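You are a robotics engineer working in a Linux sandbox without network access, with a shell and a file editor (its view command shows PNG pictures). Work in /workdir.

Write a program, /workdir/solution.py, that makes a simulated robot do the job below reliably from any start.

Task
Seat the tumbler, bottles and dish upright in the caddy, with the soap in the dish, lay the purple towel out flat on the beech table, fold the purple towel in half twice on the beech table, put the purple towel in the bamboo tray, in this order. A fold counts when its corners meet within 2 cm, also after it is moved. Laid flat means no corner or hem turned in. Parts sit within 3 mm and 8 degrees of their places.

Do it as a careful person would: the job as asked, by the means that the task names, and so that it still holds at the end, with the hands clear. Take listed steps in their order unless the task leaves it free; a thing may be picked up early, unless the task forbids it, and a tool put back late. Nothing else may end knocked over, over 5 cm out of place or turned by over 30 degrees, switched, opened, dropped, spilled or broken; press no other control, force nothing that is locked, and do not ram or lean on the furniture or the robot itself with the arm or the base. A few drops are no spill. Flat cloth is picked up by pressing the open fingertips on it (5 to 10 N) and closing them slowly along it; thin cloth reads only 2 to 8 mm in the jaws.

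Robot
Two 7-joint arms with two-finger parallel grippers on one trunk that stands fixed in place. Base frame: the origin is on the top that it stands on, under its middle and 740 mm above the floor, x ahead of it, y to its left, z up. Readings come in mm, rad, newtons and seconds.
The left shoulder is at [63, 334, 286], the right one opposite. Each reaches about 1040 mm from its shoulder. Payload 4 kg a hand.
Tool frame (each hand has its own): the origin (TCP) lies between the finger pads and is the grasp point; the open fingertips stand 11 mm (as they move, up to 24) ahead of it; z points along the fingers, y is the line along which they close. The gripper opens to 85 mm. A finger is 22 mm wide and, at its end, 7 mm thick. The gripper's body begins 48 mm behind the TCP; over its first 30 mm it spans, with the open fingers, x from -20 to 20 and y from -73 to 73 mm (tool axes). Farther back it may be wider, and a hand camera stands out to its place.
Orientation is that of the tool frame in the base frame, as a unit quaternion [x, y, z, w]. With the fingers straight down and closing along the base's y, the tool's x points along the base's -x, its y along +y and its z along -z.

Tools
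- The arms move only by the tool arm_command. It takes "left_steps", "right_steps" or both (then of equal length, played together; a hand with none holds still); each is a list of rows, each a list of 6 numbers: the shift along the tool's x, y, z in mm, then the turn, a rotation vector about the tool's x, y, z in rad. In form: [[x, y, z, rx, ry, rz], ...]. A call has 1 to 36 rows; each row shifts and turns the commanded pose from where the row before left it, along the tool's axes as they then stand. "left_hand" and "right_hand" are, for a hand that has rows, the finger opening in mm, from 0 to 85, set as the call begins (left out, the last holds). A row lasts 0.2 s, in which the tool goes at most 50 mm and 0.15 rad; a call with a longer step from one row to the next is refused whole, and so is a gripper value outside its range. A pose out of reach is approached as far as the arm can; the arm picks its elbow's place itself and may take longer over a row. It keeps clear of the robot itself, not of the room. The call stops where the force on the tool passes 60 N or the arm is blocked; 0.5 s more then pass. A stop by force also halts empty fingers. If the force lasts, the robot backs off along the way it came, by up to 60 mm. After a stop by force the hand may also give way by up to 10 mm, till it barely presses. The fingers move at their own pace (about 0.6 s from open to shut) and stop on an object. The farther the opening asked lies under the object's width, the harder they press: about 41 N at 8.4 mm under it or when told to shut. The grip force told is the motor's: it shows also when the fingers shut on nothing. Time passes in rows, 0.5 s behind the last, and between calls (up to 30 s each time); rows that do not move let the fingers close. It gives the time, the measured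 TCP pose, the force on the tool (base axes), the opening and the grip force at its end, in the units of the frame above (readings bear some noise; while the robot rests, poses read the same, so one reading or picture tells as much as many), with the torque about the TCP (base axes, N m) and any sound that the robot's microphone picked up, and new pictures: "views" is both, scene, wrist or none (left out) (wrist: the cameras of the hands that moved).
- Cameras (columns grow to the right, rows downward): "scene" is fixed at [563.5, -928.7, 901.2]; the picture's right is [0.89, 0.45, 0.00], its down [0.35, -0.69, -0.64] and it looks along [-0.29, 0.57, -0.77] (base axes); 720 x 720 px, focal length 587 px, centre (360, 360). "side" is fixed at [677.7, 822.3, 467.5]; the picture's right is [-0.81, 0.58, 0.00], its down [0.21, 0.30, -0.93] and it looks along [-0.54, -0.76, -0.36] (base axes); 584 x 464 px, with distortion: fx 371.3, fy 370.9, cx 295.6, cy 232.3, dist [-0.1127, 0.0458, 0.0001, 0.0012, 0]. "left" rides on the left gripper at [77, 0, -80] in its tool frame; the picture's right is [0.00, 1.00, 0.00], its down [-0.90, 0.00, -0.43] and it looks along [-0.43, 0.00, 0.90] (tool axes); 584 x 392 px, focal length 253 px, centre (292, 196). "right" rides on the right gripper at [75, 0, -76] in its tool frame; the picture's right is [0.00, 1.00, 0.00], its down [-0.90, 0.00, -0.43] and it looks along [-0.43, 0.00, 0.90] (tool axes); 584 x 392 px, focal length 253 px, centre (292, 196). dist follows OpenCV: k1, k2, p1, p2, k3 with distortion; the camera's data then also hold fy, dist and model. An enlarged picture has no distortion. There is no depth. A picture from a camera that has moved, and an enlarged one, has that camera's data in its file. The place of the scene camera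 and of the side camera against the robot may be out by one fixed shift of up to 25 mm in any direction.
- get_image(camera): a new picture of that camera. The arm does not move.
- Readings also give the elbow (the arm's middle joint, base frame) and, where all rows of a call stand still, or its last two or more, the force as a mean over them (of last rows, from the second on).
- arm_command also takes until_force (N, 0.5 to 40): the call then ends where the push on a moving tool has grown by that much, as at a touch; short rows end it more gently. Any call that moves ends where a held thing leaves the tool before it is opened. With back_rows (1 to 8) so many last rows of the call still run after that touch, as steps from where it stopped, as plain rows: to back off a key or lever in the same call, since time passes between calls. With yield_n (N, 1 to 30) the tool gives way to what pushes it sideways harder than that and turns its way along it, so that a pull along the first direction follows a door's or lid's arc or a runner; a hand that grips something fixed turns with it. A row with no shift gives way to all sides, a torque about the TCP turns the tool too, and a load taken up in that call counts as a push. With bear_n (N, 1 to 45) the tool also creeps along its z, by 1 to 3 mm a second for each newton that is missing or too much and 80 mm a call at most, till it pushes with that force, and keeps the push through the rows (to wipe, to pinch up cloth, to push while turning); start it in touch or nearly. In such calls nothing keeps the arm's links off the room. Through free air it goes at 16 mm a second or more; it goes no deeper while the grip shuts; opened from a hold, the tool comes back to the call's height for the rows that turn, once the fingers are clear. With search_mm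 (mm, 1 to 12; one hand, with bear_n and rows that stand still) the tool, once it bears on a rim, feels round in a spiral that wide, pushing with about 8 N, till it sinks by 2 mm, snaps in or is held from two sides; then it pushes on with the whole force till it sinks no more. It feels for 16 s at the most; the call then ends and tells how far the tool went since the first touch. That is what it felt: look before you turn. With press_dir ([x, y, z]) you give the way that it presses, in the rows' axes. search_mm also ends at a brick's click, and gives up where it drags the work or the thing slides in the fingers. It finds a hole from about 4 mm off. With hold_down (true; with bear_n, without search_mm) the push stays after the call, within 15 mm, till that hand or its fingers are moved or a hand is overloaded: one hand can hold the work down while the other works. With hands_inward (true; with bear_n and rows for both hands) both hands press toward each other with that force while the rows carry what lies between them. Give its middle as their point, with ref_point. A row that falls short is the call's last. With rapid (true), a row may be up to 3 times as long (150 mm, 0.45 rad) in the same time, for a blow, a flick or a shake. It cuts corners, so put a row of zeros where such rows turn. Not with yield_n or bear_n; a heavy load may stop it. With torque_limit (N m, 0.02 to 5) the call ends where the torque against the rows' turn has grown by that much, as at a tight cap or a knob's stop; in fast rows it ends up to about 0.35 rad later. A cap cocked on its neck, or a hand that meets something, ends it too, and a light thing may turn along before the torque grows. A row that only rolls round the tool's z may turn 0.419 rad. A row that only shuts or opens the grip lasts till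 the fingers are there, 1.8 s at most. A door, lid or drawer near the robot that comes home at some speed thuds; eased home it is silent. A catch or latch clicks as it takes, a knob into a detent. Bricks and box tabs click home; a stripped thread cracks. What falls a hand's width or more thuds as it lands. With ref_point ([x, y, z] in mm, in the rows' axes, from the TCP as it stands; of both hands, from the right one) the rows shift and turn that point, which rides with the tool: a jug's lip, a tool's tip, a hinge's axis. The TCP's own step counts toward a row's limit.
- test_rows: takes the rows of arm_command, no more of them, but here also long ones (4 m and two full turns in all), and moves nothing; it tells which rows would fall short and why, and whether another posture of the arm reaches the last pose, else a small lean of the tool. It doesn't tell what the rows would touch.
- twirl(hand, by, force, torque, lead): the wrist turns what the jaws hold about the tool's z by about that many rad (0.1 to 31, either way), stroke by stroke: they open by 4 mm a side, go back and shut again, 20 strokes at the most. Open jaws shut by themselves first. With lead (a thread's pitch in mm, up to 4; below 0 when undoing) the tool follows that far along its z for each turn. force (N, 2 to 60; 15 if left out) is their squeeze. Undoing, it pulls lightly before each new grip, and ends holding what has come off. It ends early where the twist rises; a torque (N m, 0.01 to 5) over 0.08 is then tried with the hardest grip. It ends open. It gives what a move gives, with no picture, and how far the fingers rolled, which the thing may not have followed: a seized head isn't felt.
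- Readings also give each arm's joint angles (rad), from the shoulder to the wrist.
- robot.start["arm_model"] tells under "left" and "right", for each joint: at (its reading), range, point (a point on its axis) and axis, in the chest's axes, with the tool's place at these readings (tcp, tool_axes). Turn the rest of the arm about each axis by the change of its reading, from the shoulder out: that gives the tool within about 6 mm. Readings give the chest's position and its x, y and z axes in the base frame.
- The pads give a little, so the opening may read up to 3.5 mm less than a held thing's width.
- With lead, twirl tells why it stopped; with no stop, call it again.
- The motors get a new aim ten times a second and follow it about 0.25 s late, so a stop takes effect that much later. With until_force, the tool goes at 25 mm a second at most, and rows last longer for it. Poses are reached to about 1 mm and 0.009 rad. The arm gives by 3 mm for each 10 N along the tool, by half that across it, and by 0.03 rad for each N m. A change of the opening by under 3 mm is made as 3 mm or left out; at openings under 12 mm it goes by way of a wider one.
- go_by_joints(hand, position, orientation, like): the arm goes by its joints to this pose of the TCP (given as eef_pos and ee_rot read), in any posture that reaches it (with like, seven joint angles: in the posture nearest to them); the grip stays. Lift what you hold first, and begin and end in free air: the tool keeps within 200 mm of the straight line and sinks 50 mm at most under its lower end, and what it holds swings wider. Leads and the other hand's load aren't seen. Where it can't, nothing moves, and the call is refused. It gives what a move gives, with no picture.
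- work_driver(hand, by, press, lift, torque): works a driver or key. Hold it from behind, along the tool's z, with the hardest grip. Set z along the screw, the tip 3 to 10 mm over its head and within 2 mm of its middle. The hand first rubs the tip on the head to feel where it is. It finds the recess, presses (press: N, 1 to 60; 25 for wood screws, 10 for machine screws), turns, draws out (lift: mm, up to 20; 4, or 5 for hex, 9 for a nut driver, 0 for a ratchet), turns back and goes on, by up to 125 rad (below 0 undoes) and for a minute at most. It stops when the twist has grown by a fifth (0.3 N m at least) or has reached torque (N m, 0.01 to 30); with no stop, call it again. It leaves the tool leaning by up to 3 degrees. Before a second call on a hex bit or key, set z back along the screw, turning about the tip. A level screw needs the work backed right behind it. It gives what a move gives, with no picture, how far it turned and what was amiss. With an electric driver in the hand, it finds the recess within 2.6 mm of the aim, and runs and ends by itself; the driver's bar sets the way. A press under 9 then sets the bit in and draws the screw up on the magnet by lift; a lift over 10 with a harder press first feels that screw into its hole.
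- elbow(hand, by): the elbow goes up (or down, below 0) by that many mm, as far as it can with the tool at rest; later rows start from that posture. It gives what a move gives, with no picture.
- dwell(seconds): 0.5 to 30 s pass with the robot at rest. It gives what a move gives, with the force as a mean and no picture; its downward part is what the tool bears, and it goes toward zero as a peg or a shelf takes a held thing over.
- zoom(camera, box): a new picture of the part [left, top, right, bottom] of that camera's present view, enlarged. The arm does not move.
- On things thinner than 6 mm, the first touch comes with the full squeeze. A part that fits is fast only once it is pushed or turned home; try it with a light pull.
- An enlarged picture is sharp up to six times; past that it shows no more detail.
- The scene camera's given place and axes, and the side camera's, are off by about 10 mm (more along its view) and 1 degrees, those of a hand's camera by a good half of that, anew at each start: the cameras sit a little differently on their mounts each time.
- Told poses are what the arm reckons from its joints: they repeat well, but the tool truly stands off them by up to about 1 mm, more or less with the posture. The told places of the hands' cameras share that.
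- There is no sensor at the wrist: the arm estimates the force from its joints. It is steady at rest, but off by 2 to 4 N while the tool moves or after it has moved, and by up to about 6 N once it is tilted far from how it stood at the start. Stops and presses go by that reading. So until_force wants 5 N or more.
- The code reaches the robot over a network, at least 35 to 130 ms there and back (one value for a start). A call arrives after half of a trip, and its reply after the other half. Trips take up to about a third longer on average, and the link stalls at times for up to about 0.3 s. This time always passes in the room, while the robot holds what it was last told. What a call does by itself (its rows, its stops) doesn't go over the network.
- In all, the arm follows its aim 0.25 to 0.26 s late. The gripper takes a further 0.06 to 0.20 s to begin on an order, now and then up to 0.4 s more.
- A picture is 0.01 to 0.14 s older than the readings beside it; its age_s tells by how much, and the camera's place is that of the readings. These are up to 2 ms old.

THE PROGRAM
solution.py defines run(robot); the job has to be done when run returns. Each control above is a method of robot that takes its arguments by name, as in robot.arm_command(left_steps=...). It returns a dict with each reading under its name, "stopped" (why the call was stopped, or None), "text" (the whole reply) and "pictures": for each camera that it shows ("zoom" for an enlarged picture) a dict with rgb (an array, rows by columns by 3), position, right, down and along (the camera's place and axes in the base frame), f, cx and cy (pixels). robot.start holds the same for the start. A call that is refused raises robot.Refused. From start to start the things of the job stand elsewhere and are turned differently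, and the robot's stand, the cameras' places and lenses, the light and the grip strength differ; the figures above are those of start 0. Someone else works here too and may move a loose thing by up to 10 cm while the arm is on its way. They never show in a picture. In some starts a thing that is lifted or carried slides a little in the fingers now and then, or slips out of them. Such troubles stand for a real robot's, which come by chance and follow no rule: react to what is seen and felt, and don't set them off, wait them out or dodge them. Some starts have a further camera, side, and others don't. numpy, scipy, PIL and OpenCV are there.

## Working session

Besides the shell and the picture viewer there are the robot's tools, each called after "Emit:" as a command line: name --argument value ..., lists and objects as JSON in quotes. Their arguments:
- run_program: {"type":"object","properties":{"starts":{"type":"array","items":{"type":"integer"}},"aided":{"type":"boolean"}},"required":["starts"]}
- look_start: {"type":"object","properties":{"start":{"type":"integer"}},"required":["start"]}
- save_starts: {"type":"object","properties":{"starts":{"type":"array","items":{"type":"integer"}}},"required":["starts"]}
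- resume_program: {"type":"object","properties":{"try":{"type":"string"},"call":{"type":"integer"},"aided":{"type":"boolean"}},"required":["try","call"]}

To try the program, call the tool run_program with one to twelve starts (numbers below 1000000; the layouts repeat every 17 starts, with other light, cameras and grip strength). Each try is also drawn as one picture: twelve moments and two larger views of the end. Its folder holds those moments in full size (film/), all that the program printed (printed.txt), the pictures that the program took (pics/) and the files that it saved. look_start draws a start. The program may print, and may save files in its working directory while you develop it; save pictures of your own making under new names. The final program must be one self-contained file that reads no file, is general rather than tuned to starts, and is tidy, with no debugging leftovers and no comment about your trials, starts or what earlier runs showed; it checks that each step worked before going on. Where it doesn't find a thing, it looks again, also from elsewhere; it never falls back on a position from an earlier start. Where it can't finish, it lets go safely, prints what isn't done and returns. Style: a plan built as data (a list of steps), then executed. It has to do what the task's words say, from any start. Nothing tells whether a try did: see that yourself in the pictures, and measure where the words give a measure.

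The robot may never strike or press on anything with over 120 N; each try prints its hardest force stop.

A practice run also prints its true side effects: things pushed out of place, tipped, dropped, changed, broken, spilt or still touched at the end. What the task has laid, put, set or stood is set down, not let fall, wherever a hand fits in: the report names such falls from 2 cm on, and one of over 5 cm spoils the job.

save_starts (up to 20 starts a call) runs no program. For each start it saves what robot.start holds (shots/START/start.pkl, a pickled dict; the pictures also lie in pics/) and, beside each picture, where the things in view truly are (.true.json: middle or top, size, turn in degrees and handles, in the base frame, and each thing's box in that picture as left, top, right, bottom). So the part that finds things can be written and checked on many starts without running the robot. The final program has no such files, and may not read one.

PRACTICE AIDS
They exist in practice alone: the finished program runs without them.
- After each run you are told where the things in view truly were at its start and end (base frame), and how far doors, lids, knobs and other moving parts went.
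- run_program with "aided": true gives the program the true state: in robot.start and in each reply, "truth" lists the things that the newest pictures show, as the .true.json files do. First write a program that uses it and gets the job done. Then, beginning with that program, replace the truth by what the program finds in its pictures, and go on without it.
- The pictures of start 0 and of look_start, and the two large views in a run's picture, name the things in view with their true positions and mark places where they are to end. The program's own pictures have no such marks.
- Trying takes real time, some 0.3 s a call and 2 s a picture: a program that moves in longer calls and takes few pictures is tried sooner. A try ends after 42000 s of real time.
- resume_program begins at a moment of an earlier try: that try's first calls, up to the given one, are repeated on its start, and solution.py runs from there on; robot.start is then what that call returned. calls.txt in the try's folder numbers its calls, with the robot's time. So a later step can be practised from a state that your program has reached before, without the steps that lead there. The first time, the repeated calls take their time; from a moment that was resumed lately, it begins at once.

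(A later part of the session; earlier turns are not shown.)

```bash
cd /workdir; wc -l dev/p*.py
```

```text
   472 dev/p1_core.py
   502 dev/p2_caddy.py
   257 dev/p2a_see.py
   826 dev/p3_towel.py
    65 dev/p4_plan.py
    12 dev/pi.py
    18 dev/pi2.py
    15 dev/plan.py
  2167 total
```

```bash
cd /workdir; cat dev/p3_towel.py
```

```text
# ---------------------------------------------------------------- seeing the towel

TOWEL_LONG, TOWEL_SHORT, CLOTH = 497., 300., 4.

# A convex corner of an outline: where it is, its angle, its index on the outline and the directions of its sides.
Corner = namedtuple('Corner', 'point angle index sides')


class Edge(namedtuple('Edge', 'start end whole')):
    """A straight stretch of an outline, with the cloth on its left; `whole` if it is a full side of the towel."""

    @property
    def size(self):
        return length(self.end - self.start)

    @property
    def outward(self):
        return -across(unit(self.end - self.start))


def cloth_mask(view):
    """The patch of purplish pixels that holds the most surely purple ones."""
    red, green, blue = view.logs()
    sure = ndimage.binary_opening((red + blue - 2 * green > 0.3) & (blue > red - 0.05), iterations=2)
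    likely = ndimage.binary_opening((red + blue - 2 * green > 0.22) & (blue > green - 0.02) & (red > green + 0.03))
    labels, _ = ndimage.label(sure | likely)
    areas = np.bincount(labels[sure], minlength=1)
    if areas.max() < 600:
        raise Trouble('the towel is not in view')
    return ndimage.binary_fill_holes(labels == areas.argmax())


def tip_ray(view, distance):
    """The line of sight to the middle of the lowest finger's length of a hanging cloth."""
    rays = view.ray(np.argwhere(cloth_mask(view))[:, ::-1])
    lowest = rays[np.argmin(rays[:, 2] / length(rays[:, :2]))]
    return unit(rays[length(rays - lowest) < 42 / distance].mean(axis=0))


def meeting_point(origins, rays):
    """The point nearest to some lines of sight, and its greatest distance from one of them."""
    aside = np.eye(3) - np.einsum('ni,nj->nij', rays, rays)
    point = np.linalg.solve(aside.sum(axis=0), np.einsum('nij,nj->i', aside, origins))
    return point, length(np.einsum('nij,nj->ni', aside, point - origins)).max()


def shading_steps(image):
    """The sharp part of an image's slope along its rows."""
    return ndimage.gaussian_filter(image, 1.4, order=(0, 1)) - ndimage.gaussian_filter(image, (1.4, 4), order=(0, 1))


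class Outline:
    """The outline of the purple cloth in a view, taken as lying at the given height."""

    SPACING = 2.

    def __init__(self, view, height=CLOTH):
        self.view, self.height = view, height
        contours, _ = cv2.findContours(cloth_mask(view).astype(np.uint8), cv2.RETR_EXTERNAL, cv2.CHAIN_APPROX_NONE)
        pixels = max(contours, key=len)[::-1, 0].astype(float)
        pixels = self._sharpened(ndimage.gaussian_filter1d(pixels, 1., axis=0, mode='wrap'))
        points = view.on_plane(pixels, height)[:, :2]
        if cross(points, np.roll(points, -1, axis=0)).sum() < 0:
            points = points[::-1]
        points = np.vstack([points, points[:1]])
        arc = np.r_[0, np.cumsum(length(np.diff(points, axis=0)))]
        self.points = np.array([np.interp(np.arange(0, arc[-1], self.SPACING), arc, c) for c in points.T]).T
        self.seen = view.clear(view.pixel(lifted(self.points, height)))
        moments = cv2.moments(self.points.astype(np.float32))
        self.area = moments['m00']
        self.middle = np.array([moments['m10'], moments['m01']]) / self.area

    def _sharpened(self, pixels):
        """Moves each outline pixel to where the colour changes most."""
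        rgb = cv2.GaussianBlur(self.view.rgb.astype(np.float32), (0, 0), 0.8)
        tint = (rgb[..., 2] - rgb[..., 1]) / (rgb.sum(axis=2) + 30)
        normal = across(unit(np.roll(pixels, -2, axis=0) - np.roll(pixels, 2, axis=0)))
        offsets = np.arange(-3, 3.1, 0.5)
        change = np.abs(np.gradient(sample(tint, pixels[:, None] + offsets[:, None] * normal[:, None]), axis=1)) ** 2
        shift = change @ offsets / (change.sum(axis=1) + 1e-9)
        return pixels + ndimage.gaussian_filter1d(shift, 1., mode='wrap')[:, None] * normal

    def along(self, index, start, stop):
        """Indices of the outline from `start` to `stop` mm past an index (before it, where negative)."""
        steps = np.arange(abs(start), abs(stop) + 1, self.SPACING) * np.sign(stop) / self.SPACING
        return (index + steps.astype(int)) % len(self.points)

    def inward(self, index, span=50):
        """The direction that halves the outline's angle at an index."""
        ends = self.points[[self.along(index, span, span)[0], self.along(index, span, -span)[0]]]
        back, ahead = unit(ends - self.points[index])[::-1]
        return direction(bearing(ahead) + (bearing(back) - bearing(ahead)) % 360 / 2)

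    def depth(self, point):
        """How far inside the outline a point lies."""
        return cv2.pointPolygonTest(self.points.astype(np.float32), tuple(map(float, point)), True)

    def corners(self, least, most):
        """Sharp convex corners with straight edges."""
        before, after = (np.roll(self.points, k, axis=0) - self.points for k in (12, -12))
        bend = np.degrees(np.arctan2(cross(after, before), np.sum(after * before, axis=1))) % 360
        found = []
        for index in np.flatnonzero((bend == ndimage.minimum_filter1d(bend, 25, mode='wrap')) & (bend < 135)):
            sides = [self.along(index, 8, reach) for reach in (50, -50)]
            if not all(self.seen[side].all() for side in sides):
                continue
            lines = [fit_line(self.points[side]) for side in sides]
            (p, u, rough_u), (q, v, rough_v) = lines
            angle = np.degrees(np.arccos(np.clip(u @ v, -1, 1)))
            if not least < angle < most or max(rough_u, rough_v) > 2.:
                continue
            point = p + u * cross(q - p, v) / cross(u, v)
            if length(point - self.points[index]) < 9:
                found.append(Corner(point, angle, index, (u, v)))
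        return found

    def straight_run(self, index, way, tolerance=10.):
        """Where the outline stops running straight from an index, forward or back (way 1 or -1)."""
        indices = self.along(index, 8, way * 540)
        for count in range(20, len(indices), 2):
            points = self.points[indices[:count]]
            chord = unit(points[-1] - points[0])
            if np.abs(cross(chord, points - points[0])).max() > tolerance or not self.seen[indices[count]]:
                break
        return self.points[indices[count - 6]]

    def seam(self, start, way):
        """How sharply the shading steps across the line from a point on, as it does along the edge of an upper layer."""
        grid = start + np.arange(30, 110, 2)[:, None, None] * way + np.arange(-16, 16, 0.5)[:, None] * across(way)
        shade = sample(self.view.logs(0.6).mean(axis=0), self.view.pixel(lifted(grid, self.height + CLOTH)))
        return np.median(np.abs(shading_steps(shade)).max(axis=1))

    def edges(self):
        """The straight stretches that begin at a square corner and are long enough to hold the towel by."""
        corners, found = self.corners(75, 105), []
        for corner, way in product(corners, (1, -1)):
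            end = self.straight_run(corner.index, way)
            mates = [c.point for c in corners if length(c.point - end) < 30]
            end = mates[0] if mates else end
            size = length(end - corner.point)
            whole = bool(mates) and min(abs(size - TOWEL_LONG), abs(size - TOWEL_SHORT)) < 15
            if size > 190:
                found.append(Edge(*(corner.point, end)[::way], whole))
        return found

    def rectangle(self):
        """The least rectangle round the outline: middle, direction of its side nearest to x, and its two sizes."""
        middle, sizes, angle = cv2.minAreaRect(self.points.astype(np.float32))
        quarters = round(angle / 90)
        return np.array(middle), direction(angle - 90 * quarters), np.array(sizes[::-1] if quarters % 2 else sizes)

    def quadrangle(self):
        """Where the lines along the four sides meet: the rear right corner, then on round to the left."""
        middle, way, sizes = self.rectangle()
        local, lines = (self.points - middle) @ np.column_stack([way, across(way)]), []
        for axis, sign in ((0, -1), (1, -1), (0, 1), (1, 1)):
            side = (sign * local[:, axis] > 0) & (np.abs(local[:, 1 - axis]) < sizes[1 - axis] / 2 - 30)
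            lines.append(fit_line(self.points[side])[:2])
        return np.array([p + u * cross(q - p, v) / cross(u, v) for (p, u), (q, v) in zip(lines, lines[1:] + lines[:1])])

    def is_oblong(self, sizes, slack):
        """Whether the outline is a rectangle of these sizes, the first along x, with all its corners out."""
        if not self.seen.all() or np.abs(self.rectangle()[2] - sizes).max() > 40:
            return False
        corners = self.quadrangle()
        sides = np.roll(corners, -1, axis=0) - corners
        strays = np.abs([cross(unit(side), self.points - corner) for side, corner in zip(sides, corners)]).min(axis=0)
        NOTE('oblong', length(sides), np.diff(length(corners[:2] - corners[2:])), strays.max(), np.array([-self.depth(c) for c in corners]))
        return max(np.abs(length(sides) - np.tile(sizes, 2)).max(), strays.max(), *(-self.depth(c) - 2 for c in corners),
                   np.ptp(length(corners[:2] - corners[2:])) / 2.5) < slack


def track(points, shift, outlines):
    """Points of a cloth's rim have slid by about `shift`: returns a function that tells where any point has gone."""
    middle = points.mean(axis=0)
    shown = [outline.view.clear(outline.view.pixel(lifted(points + shift, outline.height)), 12) for outline in outlines]

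    def moved(change, what):
        return middle + shift + change[:2] + (what - middle) @ turn((0, 0, change[2]))[:2, :2].T

    def misses(change):
        depths = [outline.depth(point) for outline, use in zip(outlines, shown) for point in moved(change, points[use])]
        return np.r_[depths, change / (10, 10, 2)]

    def slopes(change):
        return np.column_stack([misses(change + step) - misses(change - step) for step in np.eye(3)]) / 2

    change = np.zeros(3)
    for scale in (15, 3):
        change = least_squares(misses, change, slopes, loss='cauchy', f_scale=scale).x
    NOTE('track', change, np.sum(shown, axis=1), np.mean(np.abs(misses(change)) < 3))
    return partial(moved, change)


def layer_corners(view, corner, sides, height):
    """The corners of a folded cloth's layers that show in a close view from above, measured along `sides`, the top layer's
    first. Its edges are the innermost sharp steps in the shading; the other layers show as tips of the outline."""
    scale, slants = np.arange(-20, 80, 0.5), np.arange(-0.3, 0.31, 0.02)
    grid = np.stack(np.meshgrid(scale, scale, indexing='ij'), axis=-1)
    pixels = view.pixel(lifted(corner + grid @ sides, height))
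    cloth, shade = sample(cloth_mask(view).astype(float), pixels) > 0.5, sample(view.logs(0.6).mean(axis=0), pixels)
    shade[~ndimage.binary_erosion(cloth, iterations=2, border_value=1)] = np.median(shade[cloth]) - 0.6
    rows, edges = np.flatnonzero(np.abs(scale - 35) < 18), []
    for image in (shade.T, shade):
        lines = np.arange(len(scale))[:, None, None] + slants[:, None] * (rows - rows.mean())
        strength = np.abs(sample(shading_steps(image), np.stack(np.broadcast_arrays(lines, rows), axis=-1)).mean(axis=-1))
        first = max(np.flatnonzero(strength.max(axis=1) > 0.011).max() - 10, 0)
        line, slant = np.unravel_index(strength[first:].argmax(), strength[first:].shape)
        edges.append((scale[first + line] - 35 * slants[slant], slants[slant]))
    (a, slant_a), (b, slant_b) = edges
    tips = [grid[cloth][np.argmin(grid[cloth] @ direction(angle))] for angle in range(20, 71, 10)]
    points = np.vstack([np.linalg.solve([[1, -slant_a], [-slant_b, 1]], [a, b]), *tips])
    NOTE('spread', points[0], np.unique(points[1:], axis=0).tolist())
    return points


def fit_line(points):
    """A point of the best line, its direction from the first point to the last, and the points' scatter about it."""
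    middle = points.mean(axis=0)
    way = np.linalg.svd(points - middle, full_matrices=False)[2][0]
    way = way * np.sign(way @ (points[-1] - points[0]))
    return middle, way, cross(way, points - middle).std()


# ---------------------------------------------------------------- handling the towel

FINGERTIP = 23.     # ahead of the TCP
PINCH_OPENING, PINCH_FORCE, HEM_INSET = 60, 9, 42.
STACK_OPENING, TOP_LAYER_OPENING = 80, 50
STACK_SLIDE = 48.
DRAWN = 30.     # how far a pinch at an edge draws the cloth in
HALVED, QUARTERED = (247., 300.), (249., 153.)
CORNERS_APART = 19.5
ROCK, STROKE = 5., 24.
TRAY_INSIDE, TRAY_FLOOR = np.array([288., 188.]), 6.
UPRIGHT = np.zeros(2)
FLAT_REAR = 64.
HANG_X, HANG_Y, HANG_HEIGHT, TIP_HEIGHT = 440., -50., 775., 240.

# A fold carries the edge between the `near` corners (the right hand's, then the left's) over onto the `far` ones. The
# hands pinch at `grips` and let go at `aims`, each given as (inward from its corner, along the edge toward the left hand).
# `fullness` shapes their arc. The outer layer of the second fold has the longer way round and falls short; the first
# fold is laid a little askew, which shares that out between the upper and the lower half of the stack.
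Fold = namedtuple('Fold', 'layers near far opening grips aims fullness')
FIRST_FOLD = Fold(1, (1, 2), (0, 3), 60, ((24.5, 16), (24.5, -16)), ((69, 2), (62, -19)), (0.96, 0.85, 0.9, 0.8, 0.8, 1))
SECOND_FOLD = Fold(2, (2, 3), (1, 0), STACK_OPENING, ((28, 28), (28, -16)), ((73.5, 34), (73.5, -9)), (0.96, 0.92, 0.9, 0.93, 0.97, 1))


def fingertip(pose):
    return pose.position + FINGERTIP * pose.axes[:, 2]


def level(hand, position, roll, tilt=90., swing=0.):
    """A pose that points toward the other arm's side, with the camera below (roll 0) or above (roll 180)."""
    return Pose(np.array(position, float), 180 + swing + SIDE[hand] * (90 - roll), tilt * direction(swing - 90 * SIDE[hand]))


def from_the_front(hang, x, y):
    """Legs that hang a cloth down before the table and draw it over the front edge till the hands are at (x, y)."""
    up = [(TABLE_FRONT - 30, y, hang + 45)] + 4 * [(TABLE_FRONT + 55, y, hang + 45)] + [(TABLE_FRONT + 55, y, hang - 50)]
    out = [(TABLE_FRONT + 40 - hang + slope * share * hang, y, share * hang) for share, slope in ((0.7, 0.85), (0.47, 0.7), (0.24, 0.6))]
    return up, out + [(x + 50, y, CLOTH + 36), (x - 3, y, CLOTH + 24), (x, y, CLOTH + 8)]


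def with_a_sweep(hang, start, end):
    """Legs that hang a cloth over `start`, brush its hem along the table, and draw it down till the hands are at `end`."""
    start, end = np.array(start, float), np.array(end, float)
    way = unit(end - start)
    return ([(*(start + 60 * way), hang + 50), (*start, hang + 35)],
            [(*(start + 100 * way), hang - 35), (*(end - 30 * way), CLOTH + 36), (*(end + 3 * way), CLOTH + 24), (*end, CLOTH + 8)])


class TowelWork:
    """Works the towel in the free lane of the table between the caddy (at y = low) and the tray (at y = high)."""
< truncated lines 276-578 >
...     poses = {hand: [pose for path in paths for pose in path[hand]] for hand in HANDS}
            twist = np.abs(np.unwrap([[last_joint(hand, p) for p in poses[hand]] for hand in HANDS], period=360)).max()
            if twist < 160:
                plans.append((twist / 10 + sum(length(path[hand][-1].lean) for path in paths for hand in HANDS), paths))
        return min(plans, key=lambda plan: plan[0], default=(0, []))[1]

    def plan_hold(self, points, final, legs, thickness=CLOTH, holding=None, lift=100, tip=UPRIGHT):
        """Plans to pinch the towel across the line through two points and to carry it along legs of places;
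        `final` is then the bearing from the right hand to the left."""
        first = final + wrap(2 * (bearing(points[1] - points[0]) - final)) / 2
        middle = np.mean(points, axis=0)
        legs = [([(np.array(place[:2]), place[2], final) for place in places], UPRIGHT) for places in legs]
        legs[0][0][:0] = [(middle, lift, first)] if lift else []
        down = [(middle, z, first) for z in (200, 50, thickness - 1)]
        return self.plan_abreast(length(points[1] - points[0]), (down, tip), *legs, holding=holding)

    def take(self, plan, holding=None, **pinching):
        """Carries out the first two legs of a plan: the pinch and the lift."""
        if not plan:
            raise Trouble('the hands cannot take this hold')
        if not holding:
            self.park_both()
        self.pinch({hand: path for hand, path in plan[0].items() if hand != holding}, **pinching)
        self.carry(plan[1], rest=3)

    def drape(self, plan, follow, **taking):
        self.take(plan, **taking)
        self.carry(plan[2], step=30)
        self.release(HANDS, PINCH_OPENING + 10, follow)

    # ---- laying flat

    def hem_points(self, outline, edge):
        """The places nearest to an edge's ends where both fingers land on cloth that lies on the table."""
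        along, inward, points = unit(edge.end - edge.start), -edge.outward, []
        for end, way in ((edge.start, along), (edge.end, -along)):
            for distance in range(16, 130, 4):
                rim = outline.points[np.argmin(length(outline.points - end - distance * way)
                                               + 3 * np.abs((outline.points - end) @ way - distance))]
                point = rim + HEM_INSET * inward
                fingers = [point + k * PINCH_OPENING / 2 * inward for k in (-1, 1)]
                if outline.depth(fingers[1]) > 12 and all(self.is_free(f, 0) for f in fingers):
                    points.append(point)
                    break
        return points if len(points) == 2 and length(points[1] - points[0]) > 165 else None

    def plan_lay(self, points, edge):
        """Plans to hang the towel from a short edge and lay it out along x, with that hem hanging over the table's front."""
        along = unit(edge.end - edge.start)
        y = self.flat_y + np.sign(along[1]) * ((np.mean(points, axis=0) - (edge.start + edge.end) / 2) @ along)
        hang = TOWEL_LONG - HEM_INSET - PINCH_OPENING / 2
        return self.plan_hold(points, 90, with_a_sweep(hang, (115, max(y, -80)), (TABLE_FRONT + 20, y)))

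    def draw_back(self, edge):
        """Presses two fingertips on the towel near its rear edge and slides it into its place."""
        arms, along = self.arms, unit(edge.start - edge.end)
        down, back = {}, {}
        for hand in HANDS:
            start = (edge.start + edge.end) / 2 - 35 * across(along) + 100 * SIDE[hand] * along
            end = np.array([FLAT_REAR + 35, self.flat_y + 100 * SIDE[hand]])
            last = arms.reachable(hand, (*end, CLOTH + 4), 180, lean=np.array([-15., 0.]), ahead=FINGERTIP)
            down[hand] = [last._replace(position=last.position + (*(start - end), rise)) for rise in (150, 40, 2)]
            back[hand] = np.r_[end - start, 0]
        self.park_both()
        arms.move(down, openings={hand: 0 for hand in HANDS})
        arms.grip({hand: 0 for hand in HANDS}, rows=2, bear_n=8)
        arms.move({hand: arms.pose(hand)._replace(position=arms.position(hand) + back[hand]) for hand in HANDS},
                  step=10, bear_n=8)
        self.rise(HANDS)

    def spread(self):
        """Brings the towel a stage nearer to lying flat, by the means that suits how it lies."""
        outline = self.outline()
        edges = [edge for edge in outline.edges() if edge.size < TOWEL_SHORT + 25 and outline.area > 90000]
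        NOTE('edges', *[(e.start.round().tolist(), e.end.round().tolist(), e.whole) for e in edges])
        self.slack += 0.2
        self.expect(330, self.flat_y)
        self.folded &= outline.area < 85000
        for edge in edges:
            if (edge.whole and edge.outward[0] < -0.9 and max(edge.start[0], edge.end[0]) > FLAT_REAR + 12
                    and outline.points[:, 0].max() > TABLE_FRONT + 5):
                return self.draw_back(edge)
        for edge in sorted(edges, key=lambda e: -2 * e.whole - e.size / 1000 - 1.2 * e.outward[0]):
            points = self.lays < 2 and self.hem_points(outline, edge)
            plan = points and self.plan_lay(points, edge)
            if plan:
                self.lays += 1
                return self.drape(plan, (30, 0))
        return self.open_up(outline)

    def is_flat(self):
        outline = self.outline()
        return (outline.is_oblong((TOWEL_LONG, TOWEL_SHORT - 3), 7 + self.slack)
                and outline.points[:, 0].max() < TABLE_FRONT + 12)

    # ---- folding

    def fold_over(self, fold, pull=(0., 0.)):
        """Pinches an edge, draws the towel along by `pull`, and lays the edge where the opposite one is then seen."""
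        arms, height = self.arms, fold.layers * CLOTH
        outline = self.outline(height)
        near, far = outline.quadrangle()[[fold.near, fold.far], :]
        way, line = unit(np.mean(far - near, axis=0)), unit(far[1] - far[0])
        points, goals, drawn = near + np.dot(fold.grips, (way, line)), far + np.dot(fold.aims, (-way, line)), pull - DRAWN * way
        start, end = points.mean(axis=0) + pull, goals.mean(axis=0) + drawn
        crease, radius = (start + end) / 2, length(end - start) / 2
        arc = [(*(crease - share * radius * np.cos(angle) * way), share * radius * np.sin(angle) + rise)
               for angle, share, rise in zip(np.radians([30, 60, 90, 120, 150, 180]), fold.fullness,
                                             np.linspace(2 * height, 11 * fold.layers + 12, 6))]
        plan = self.plan_hold(points, bearing(line), (arc[:3], arc[3:]), height, lift=0, tip=2.5 * fold.layers * way)
        self.expect(*(crease + radius * way * 0.65))
        self.take(plan, opening=fold.opening, force=PINCH_FORCE + fold.layers - 1)
        rim = outline.points[(outline.points - far[1]) @ way > -45]
        moved = track(rim[::3], drawn, [Outline(arms.view(hand), height) for hand in HANDS])
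        shifts = {hand: np.r_[goal - fingertip(plan[2][hand][-1])[:2], 0] for hand, goal in zip((RIGHT, LEFT), moved(goals))}
        NOTE('far', *moved(far), 'shifts', *shifts.values())
        self.carry({hand: [offset(pose, shifts[hand]) for pose in plan[2][hand]] for hand in HANDS}, step=20)
        self.folded, self.lays = True, 0
        self.overhang = np.inf
        self.brush_open(way, {LEFT: 11 * fold.layers + 1, RIGHT: 15 * fold.layers - 3})
        laid = self.outline(1.5 * height + 2).quadrangle()[fold.far, :]
        NOTE('overhang', *(laid - moved(far)))
        self.overhang = length(laid - moved(far))[fold.layers - 1:].max()

    def brush_open(self, way, tops):
        """Lets go of the hem that the pinch has turned up, and turns it down like a page with the shut fingers."""
        arms = self.arms
        arms.grip({hand: PINCH_OPENING for hand in HANDS}, rows=2)
        poses = arms.poses()

        def stroke(*stations):
            return {hand: [arms.reachable(hand, (*(fingertip(pose)[:2] + ahead * way), tops[hand] + rise), pose.yaw,
                                          lean=pose.lean, ahead=FINGERTIP)
                           for ahead, rise in stations] for hand, pose in poses.items()}
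        arms.move(stroke((0, 47), (-33, 47)), step=25)
        LOOK(arms)
        arms.grip({hand: 0 for hand in HANDS})
        arms.move(stroke((-33, 1), (-5, 1), (25, 8), (50, 11), (85, 7)), step=10)
        LOOK(arms)
        self.rise(HANDS)

    def fold_lengthwise(self):
        """Folds the front half back, after drawing the towel so far forward that the fold comes to lie near the table's edge."""
        rear = self.outline().quadrangle()[[0, 3]].mean(axis=0)
        self.fold_over(FIRST_FOLD, (TABLE_FRONT - HALVED[0] - DRAWN - 30, self.fold_y) - rear)

    def is_halved(self):
        outline = self.outline(2 * CLOTH)
        return (outline.is_oblong(HALVED, 16 + self.slack) and outline.points[:, 1].max() < self.high - 28
                and self.overhang < CORNERS_APART - 1 and all(self.corner_gap(index, 2 * CLOTH) < CORNERS_APART for index in (3, 0)))

    def fold_across(self):
        self.fold_over(SECOND_FOLD)
        for _ in range(3):
            if not (self.lies_quartered() and CORNERS_APART - 1 < self.corner_gap(0, 4 * CLOTH) < 40):
                break
            self.draw_out(0, 4 * CLOTH)

    def lies_quartered(self):
        return self.overhang < CORNERS_APART - 3 and self.outline(3 * CLOTH).is_oblong(QUARTERED, 17 + self.slack)

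    def is_quartered(self):
        return self.lies_quartered() and self.corner_gap(0, 4 * CLOTH) < CORNERS_APART

    # ---- where the corners meet

    def corner_frame(self, index, height):
        """A corner of the folded towel's outline, numbered as in its quadrangle, and the directions of its two sides."""
        corners = self.outline(height).quadrangle()
        return corners[index], unit(corners[[(index + 1) % 4, index - 1]] - corners[index])

    def corner_gap(self, index, height):
        """Looks straight down on a corner, and returns the greatest distance between the layers' corners there."""
        if index not in self.corners:
            arms, (corner, sides) = self.arms, self.corner_frame(index, height)
            hand, lean = self.onlooker(self.outline(height).middle), np.array([0., 12.])
            place = np.r_[corner, 330] - tool_axes(270, lean) @ arms.lenses[hand].origin
            arms.move({hand: arms.reachable(hand, place, 270, lean=lean), OTHER[hand]: self.park(OTHER[hand])},
                      openings={hand: WIDE_OPEN}, rest=1)
            view = arms.view(hand, lifted(corner + (30 + 50 * CUBE[:, :2]) @ sides, height))
            self.corners[index] = layer_corners(view, corner, sides, height)
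            NOTE('corner', index, corner + self.corners[index][0] @ sides)
        return length(self.corners[index][:, None] - self.corners[index]).max()

    def draw_out(self, index, height):
        """Walks the top layer toward the corner that lies farthest from its own. The hand rests on its outer finger
        while the inner one gathers some cloth, and then on the inner one while the outer spreads that out."""
        arms, (corner, sides), (top, *others) = self.arms, self.corner_frame(index, height), self.corners[index]
        short = unit(max(others - top, key=length))
        way, spot = unit(short @ sides), corner + (top + 18 + PINCH_OPENING / 2 * np.abs(short)) @ sides
        hand = self.onlooker(self.outline(height).middle)
        yaw = easier_yaw(hand, spot, bearing(way) + 90)

        def rocked(point, angle):
            return arms.reachable(hand, point, yaw, across(way), angle * way, FINGERTIP)
        self.expect(*self.spot)
        arms.move({hand: [rocked((*spot, 1.5 * height + rise), -ROCK) for rise in (120, 12, -4)]}, openings={hand: PINCH_OPENING})
        for angle, opening, slide in ((-ROCK, PINCH_OPENING - STROKE, STROKE / 2), (ROCK, PINCH_OPENING, STROKE / 4)):
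            arms.move({hand: rocked(fingertip(arms.pose(hand)), angle)}, rest=2, bear_n=8)
            arms.move({hand: offset(arms.pose(hand), np.r_[slide * way, 0])}, rest=2, openings={hand: opening}, bear_n=8)
        self.rise([hand])

    # ---- into the tray

    def put_in(self):
        """Pinches the folded towel along its last fold, and draws it down into the tray with its hems trailing."""
        arms, (middle, along, sizes) = self.arms, self.outline(4 * CLOTH).rectangle()
        self.park_both()
        self.find_tray()
        centre, axis, aside = self.tray.position[:2], self.tray.axes[:2, 0], self.tray.axes[:2, 1]
        spot = middle + (sizes[1] / 2 - 55 - STACK_SLIDE) * across(along)
        legs = [[(*(centre + y * aside), z) for y, z in leg] for leg in ([(-62, 105)], [(-56, 78), (-38, 56), (-14, 38), (-4, 31)])]
        plans = (self.plan_hold(spot + np.outer((-apart, apart), along), bearing(sign * axis), legs, 4 * CLOTH + 2)
                 for apart, sign in product((85, 95, 105), (1, -1)))
        plan = next(filter(None, plans), [])
        self.expect(*middle)
        self.take(plan, opening=STACK_OPENING, force=PINCH_FORCE + 3, slide=np.r_[-STACK_SLIDE * across(along), 0])
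        self.expect(*centre)
        self.carry(plan[2], step=10)
        self.smooth_out(aside)

    def smooth_out(self, aside):
        """Tips the ridge that the hands hold over toward the hems, which slides the top layer out over the others.
        The finger on that side then pins the hems, and the other draws the ridge out toward the fold."""
        arms, poses = self.arms, self.arms.poses()

        def pin(angle, opening):
            """From the TCP to the tip of the finger that pins."""
            tipping = turn(np.r_[-angle * across(aside), 0])
            return tipping @ np.r_[-(opening / 2 + 3.5) * aside, -finger_reach(opening)]

        def tipped(before, after, shift):
            return {hand: Pose(arms.position(hand) + pin(*before) - pin(*after) + shift, pose.yaw, pose.lean + after[0] * aside)
                    for hand, pose in poses.items()}
        self.carry(tipped((0, 18), (25, 18), (*(-13 * aside), 4)), swing=5)
        self.carry(tipped((25, 18), (50, 18), (*(-12 * aside), -10)), swing=5)
        arms.grip({hand: 0 for hand in HANDS}, rows=3, bear_n=PINCH_FORCE + 3)
        stages = (50, 18), (50, 36), (50, 54), (25, 54), (0, 54), (0, STACK_OPENING)
        for before, after in zip(stages, stages[1:]):
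            with suppress(Slip):
                arms.move(tipped(before, after, (*-aside, -2)), step=6, swing=5, rest=1,
                          openings={hand: after[1] for hand in HANDS}, bear_n=PINCH_FORCE + 3)
        self.rise(HANDS)

    def is_in_tray(self):
        outline = self.outline(TRAY_FLOOR + 3 * CLOTH)
        NOTE('in tray', *outline.rectangle(), outline.area)
        return (self.within_tray(outline.points, -4) and np.abs(outline.rectangle()[2] - QUARTERED).max() < 40
                and self.overhang < CORNERS_APART - 3 and self.corner_gap(0, TRAY_FLOOR + 4 * CLOTH) < CORNERS_APART)
```

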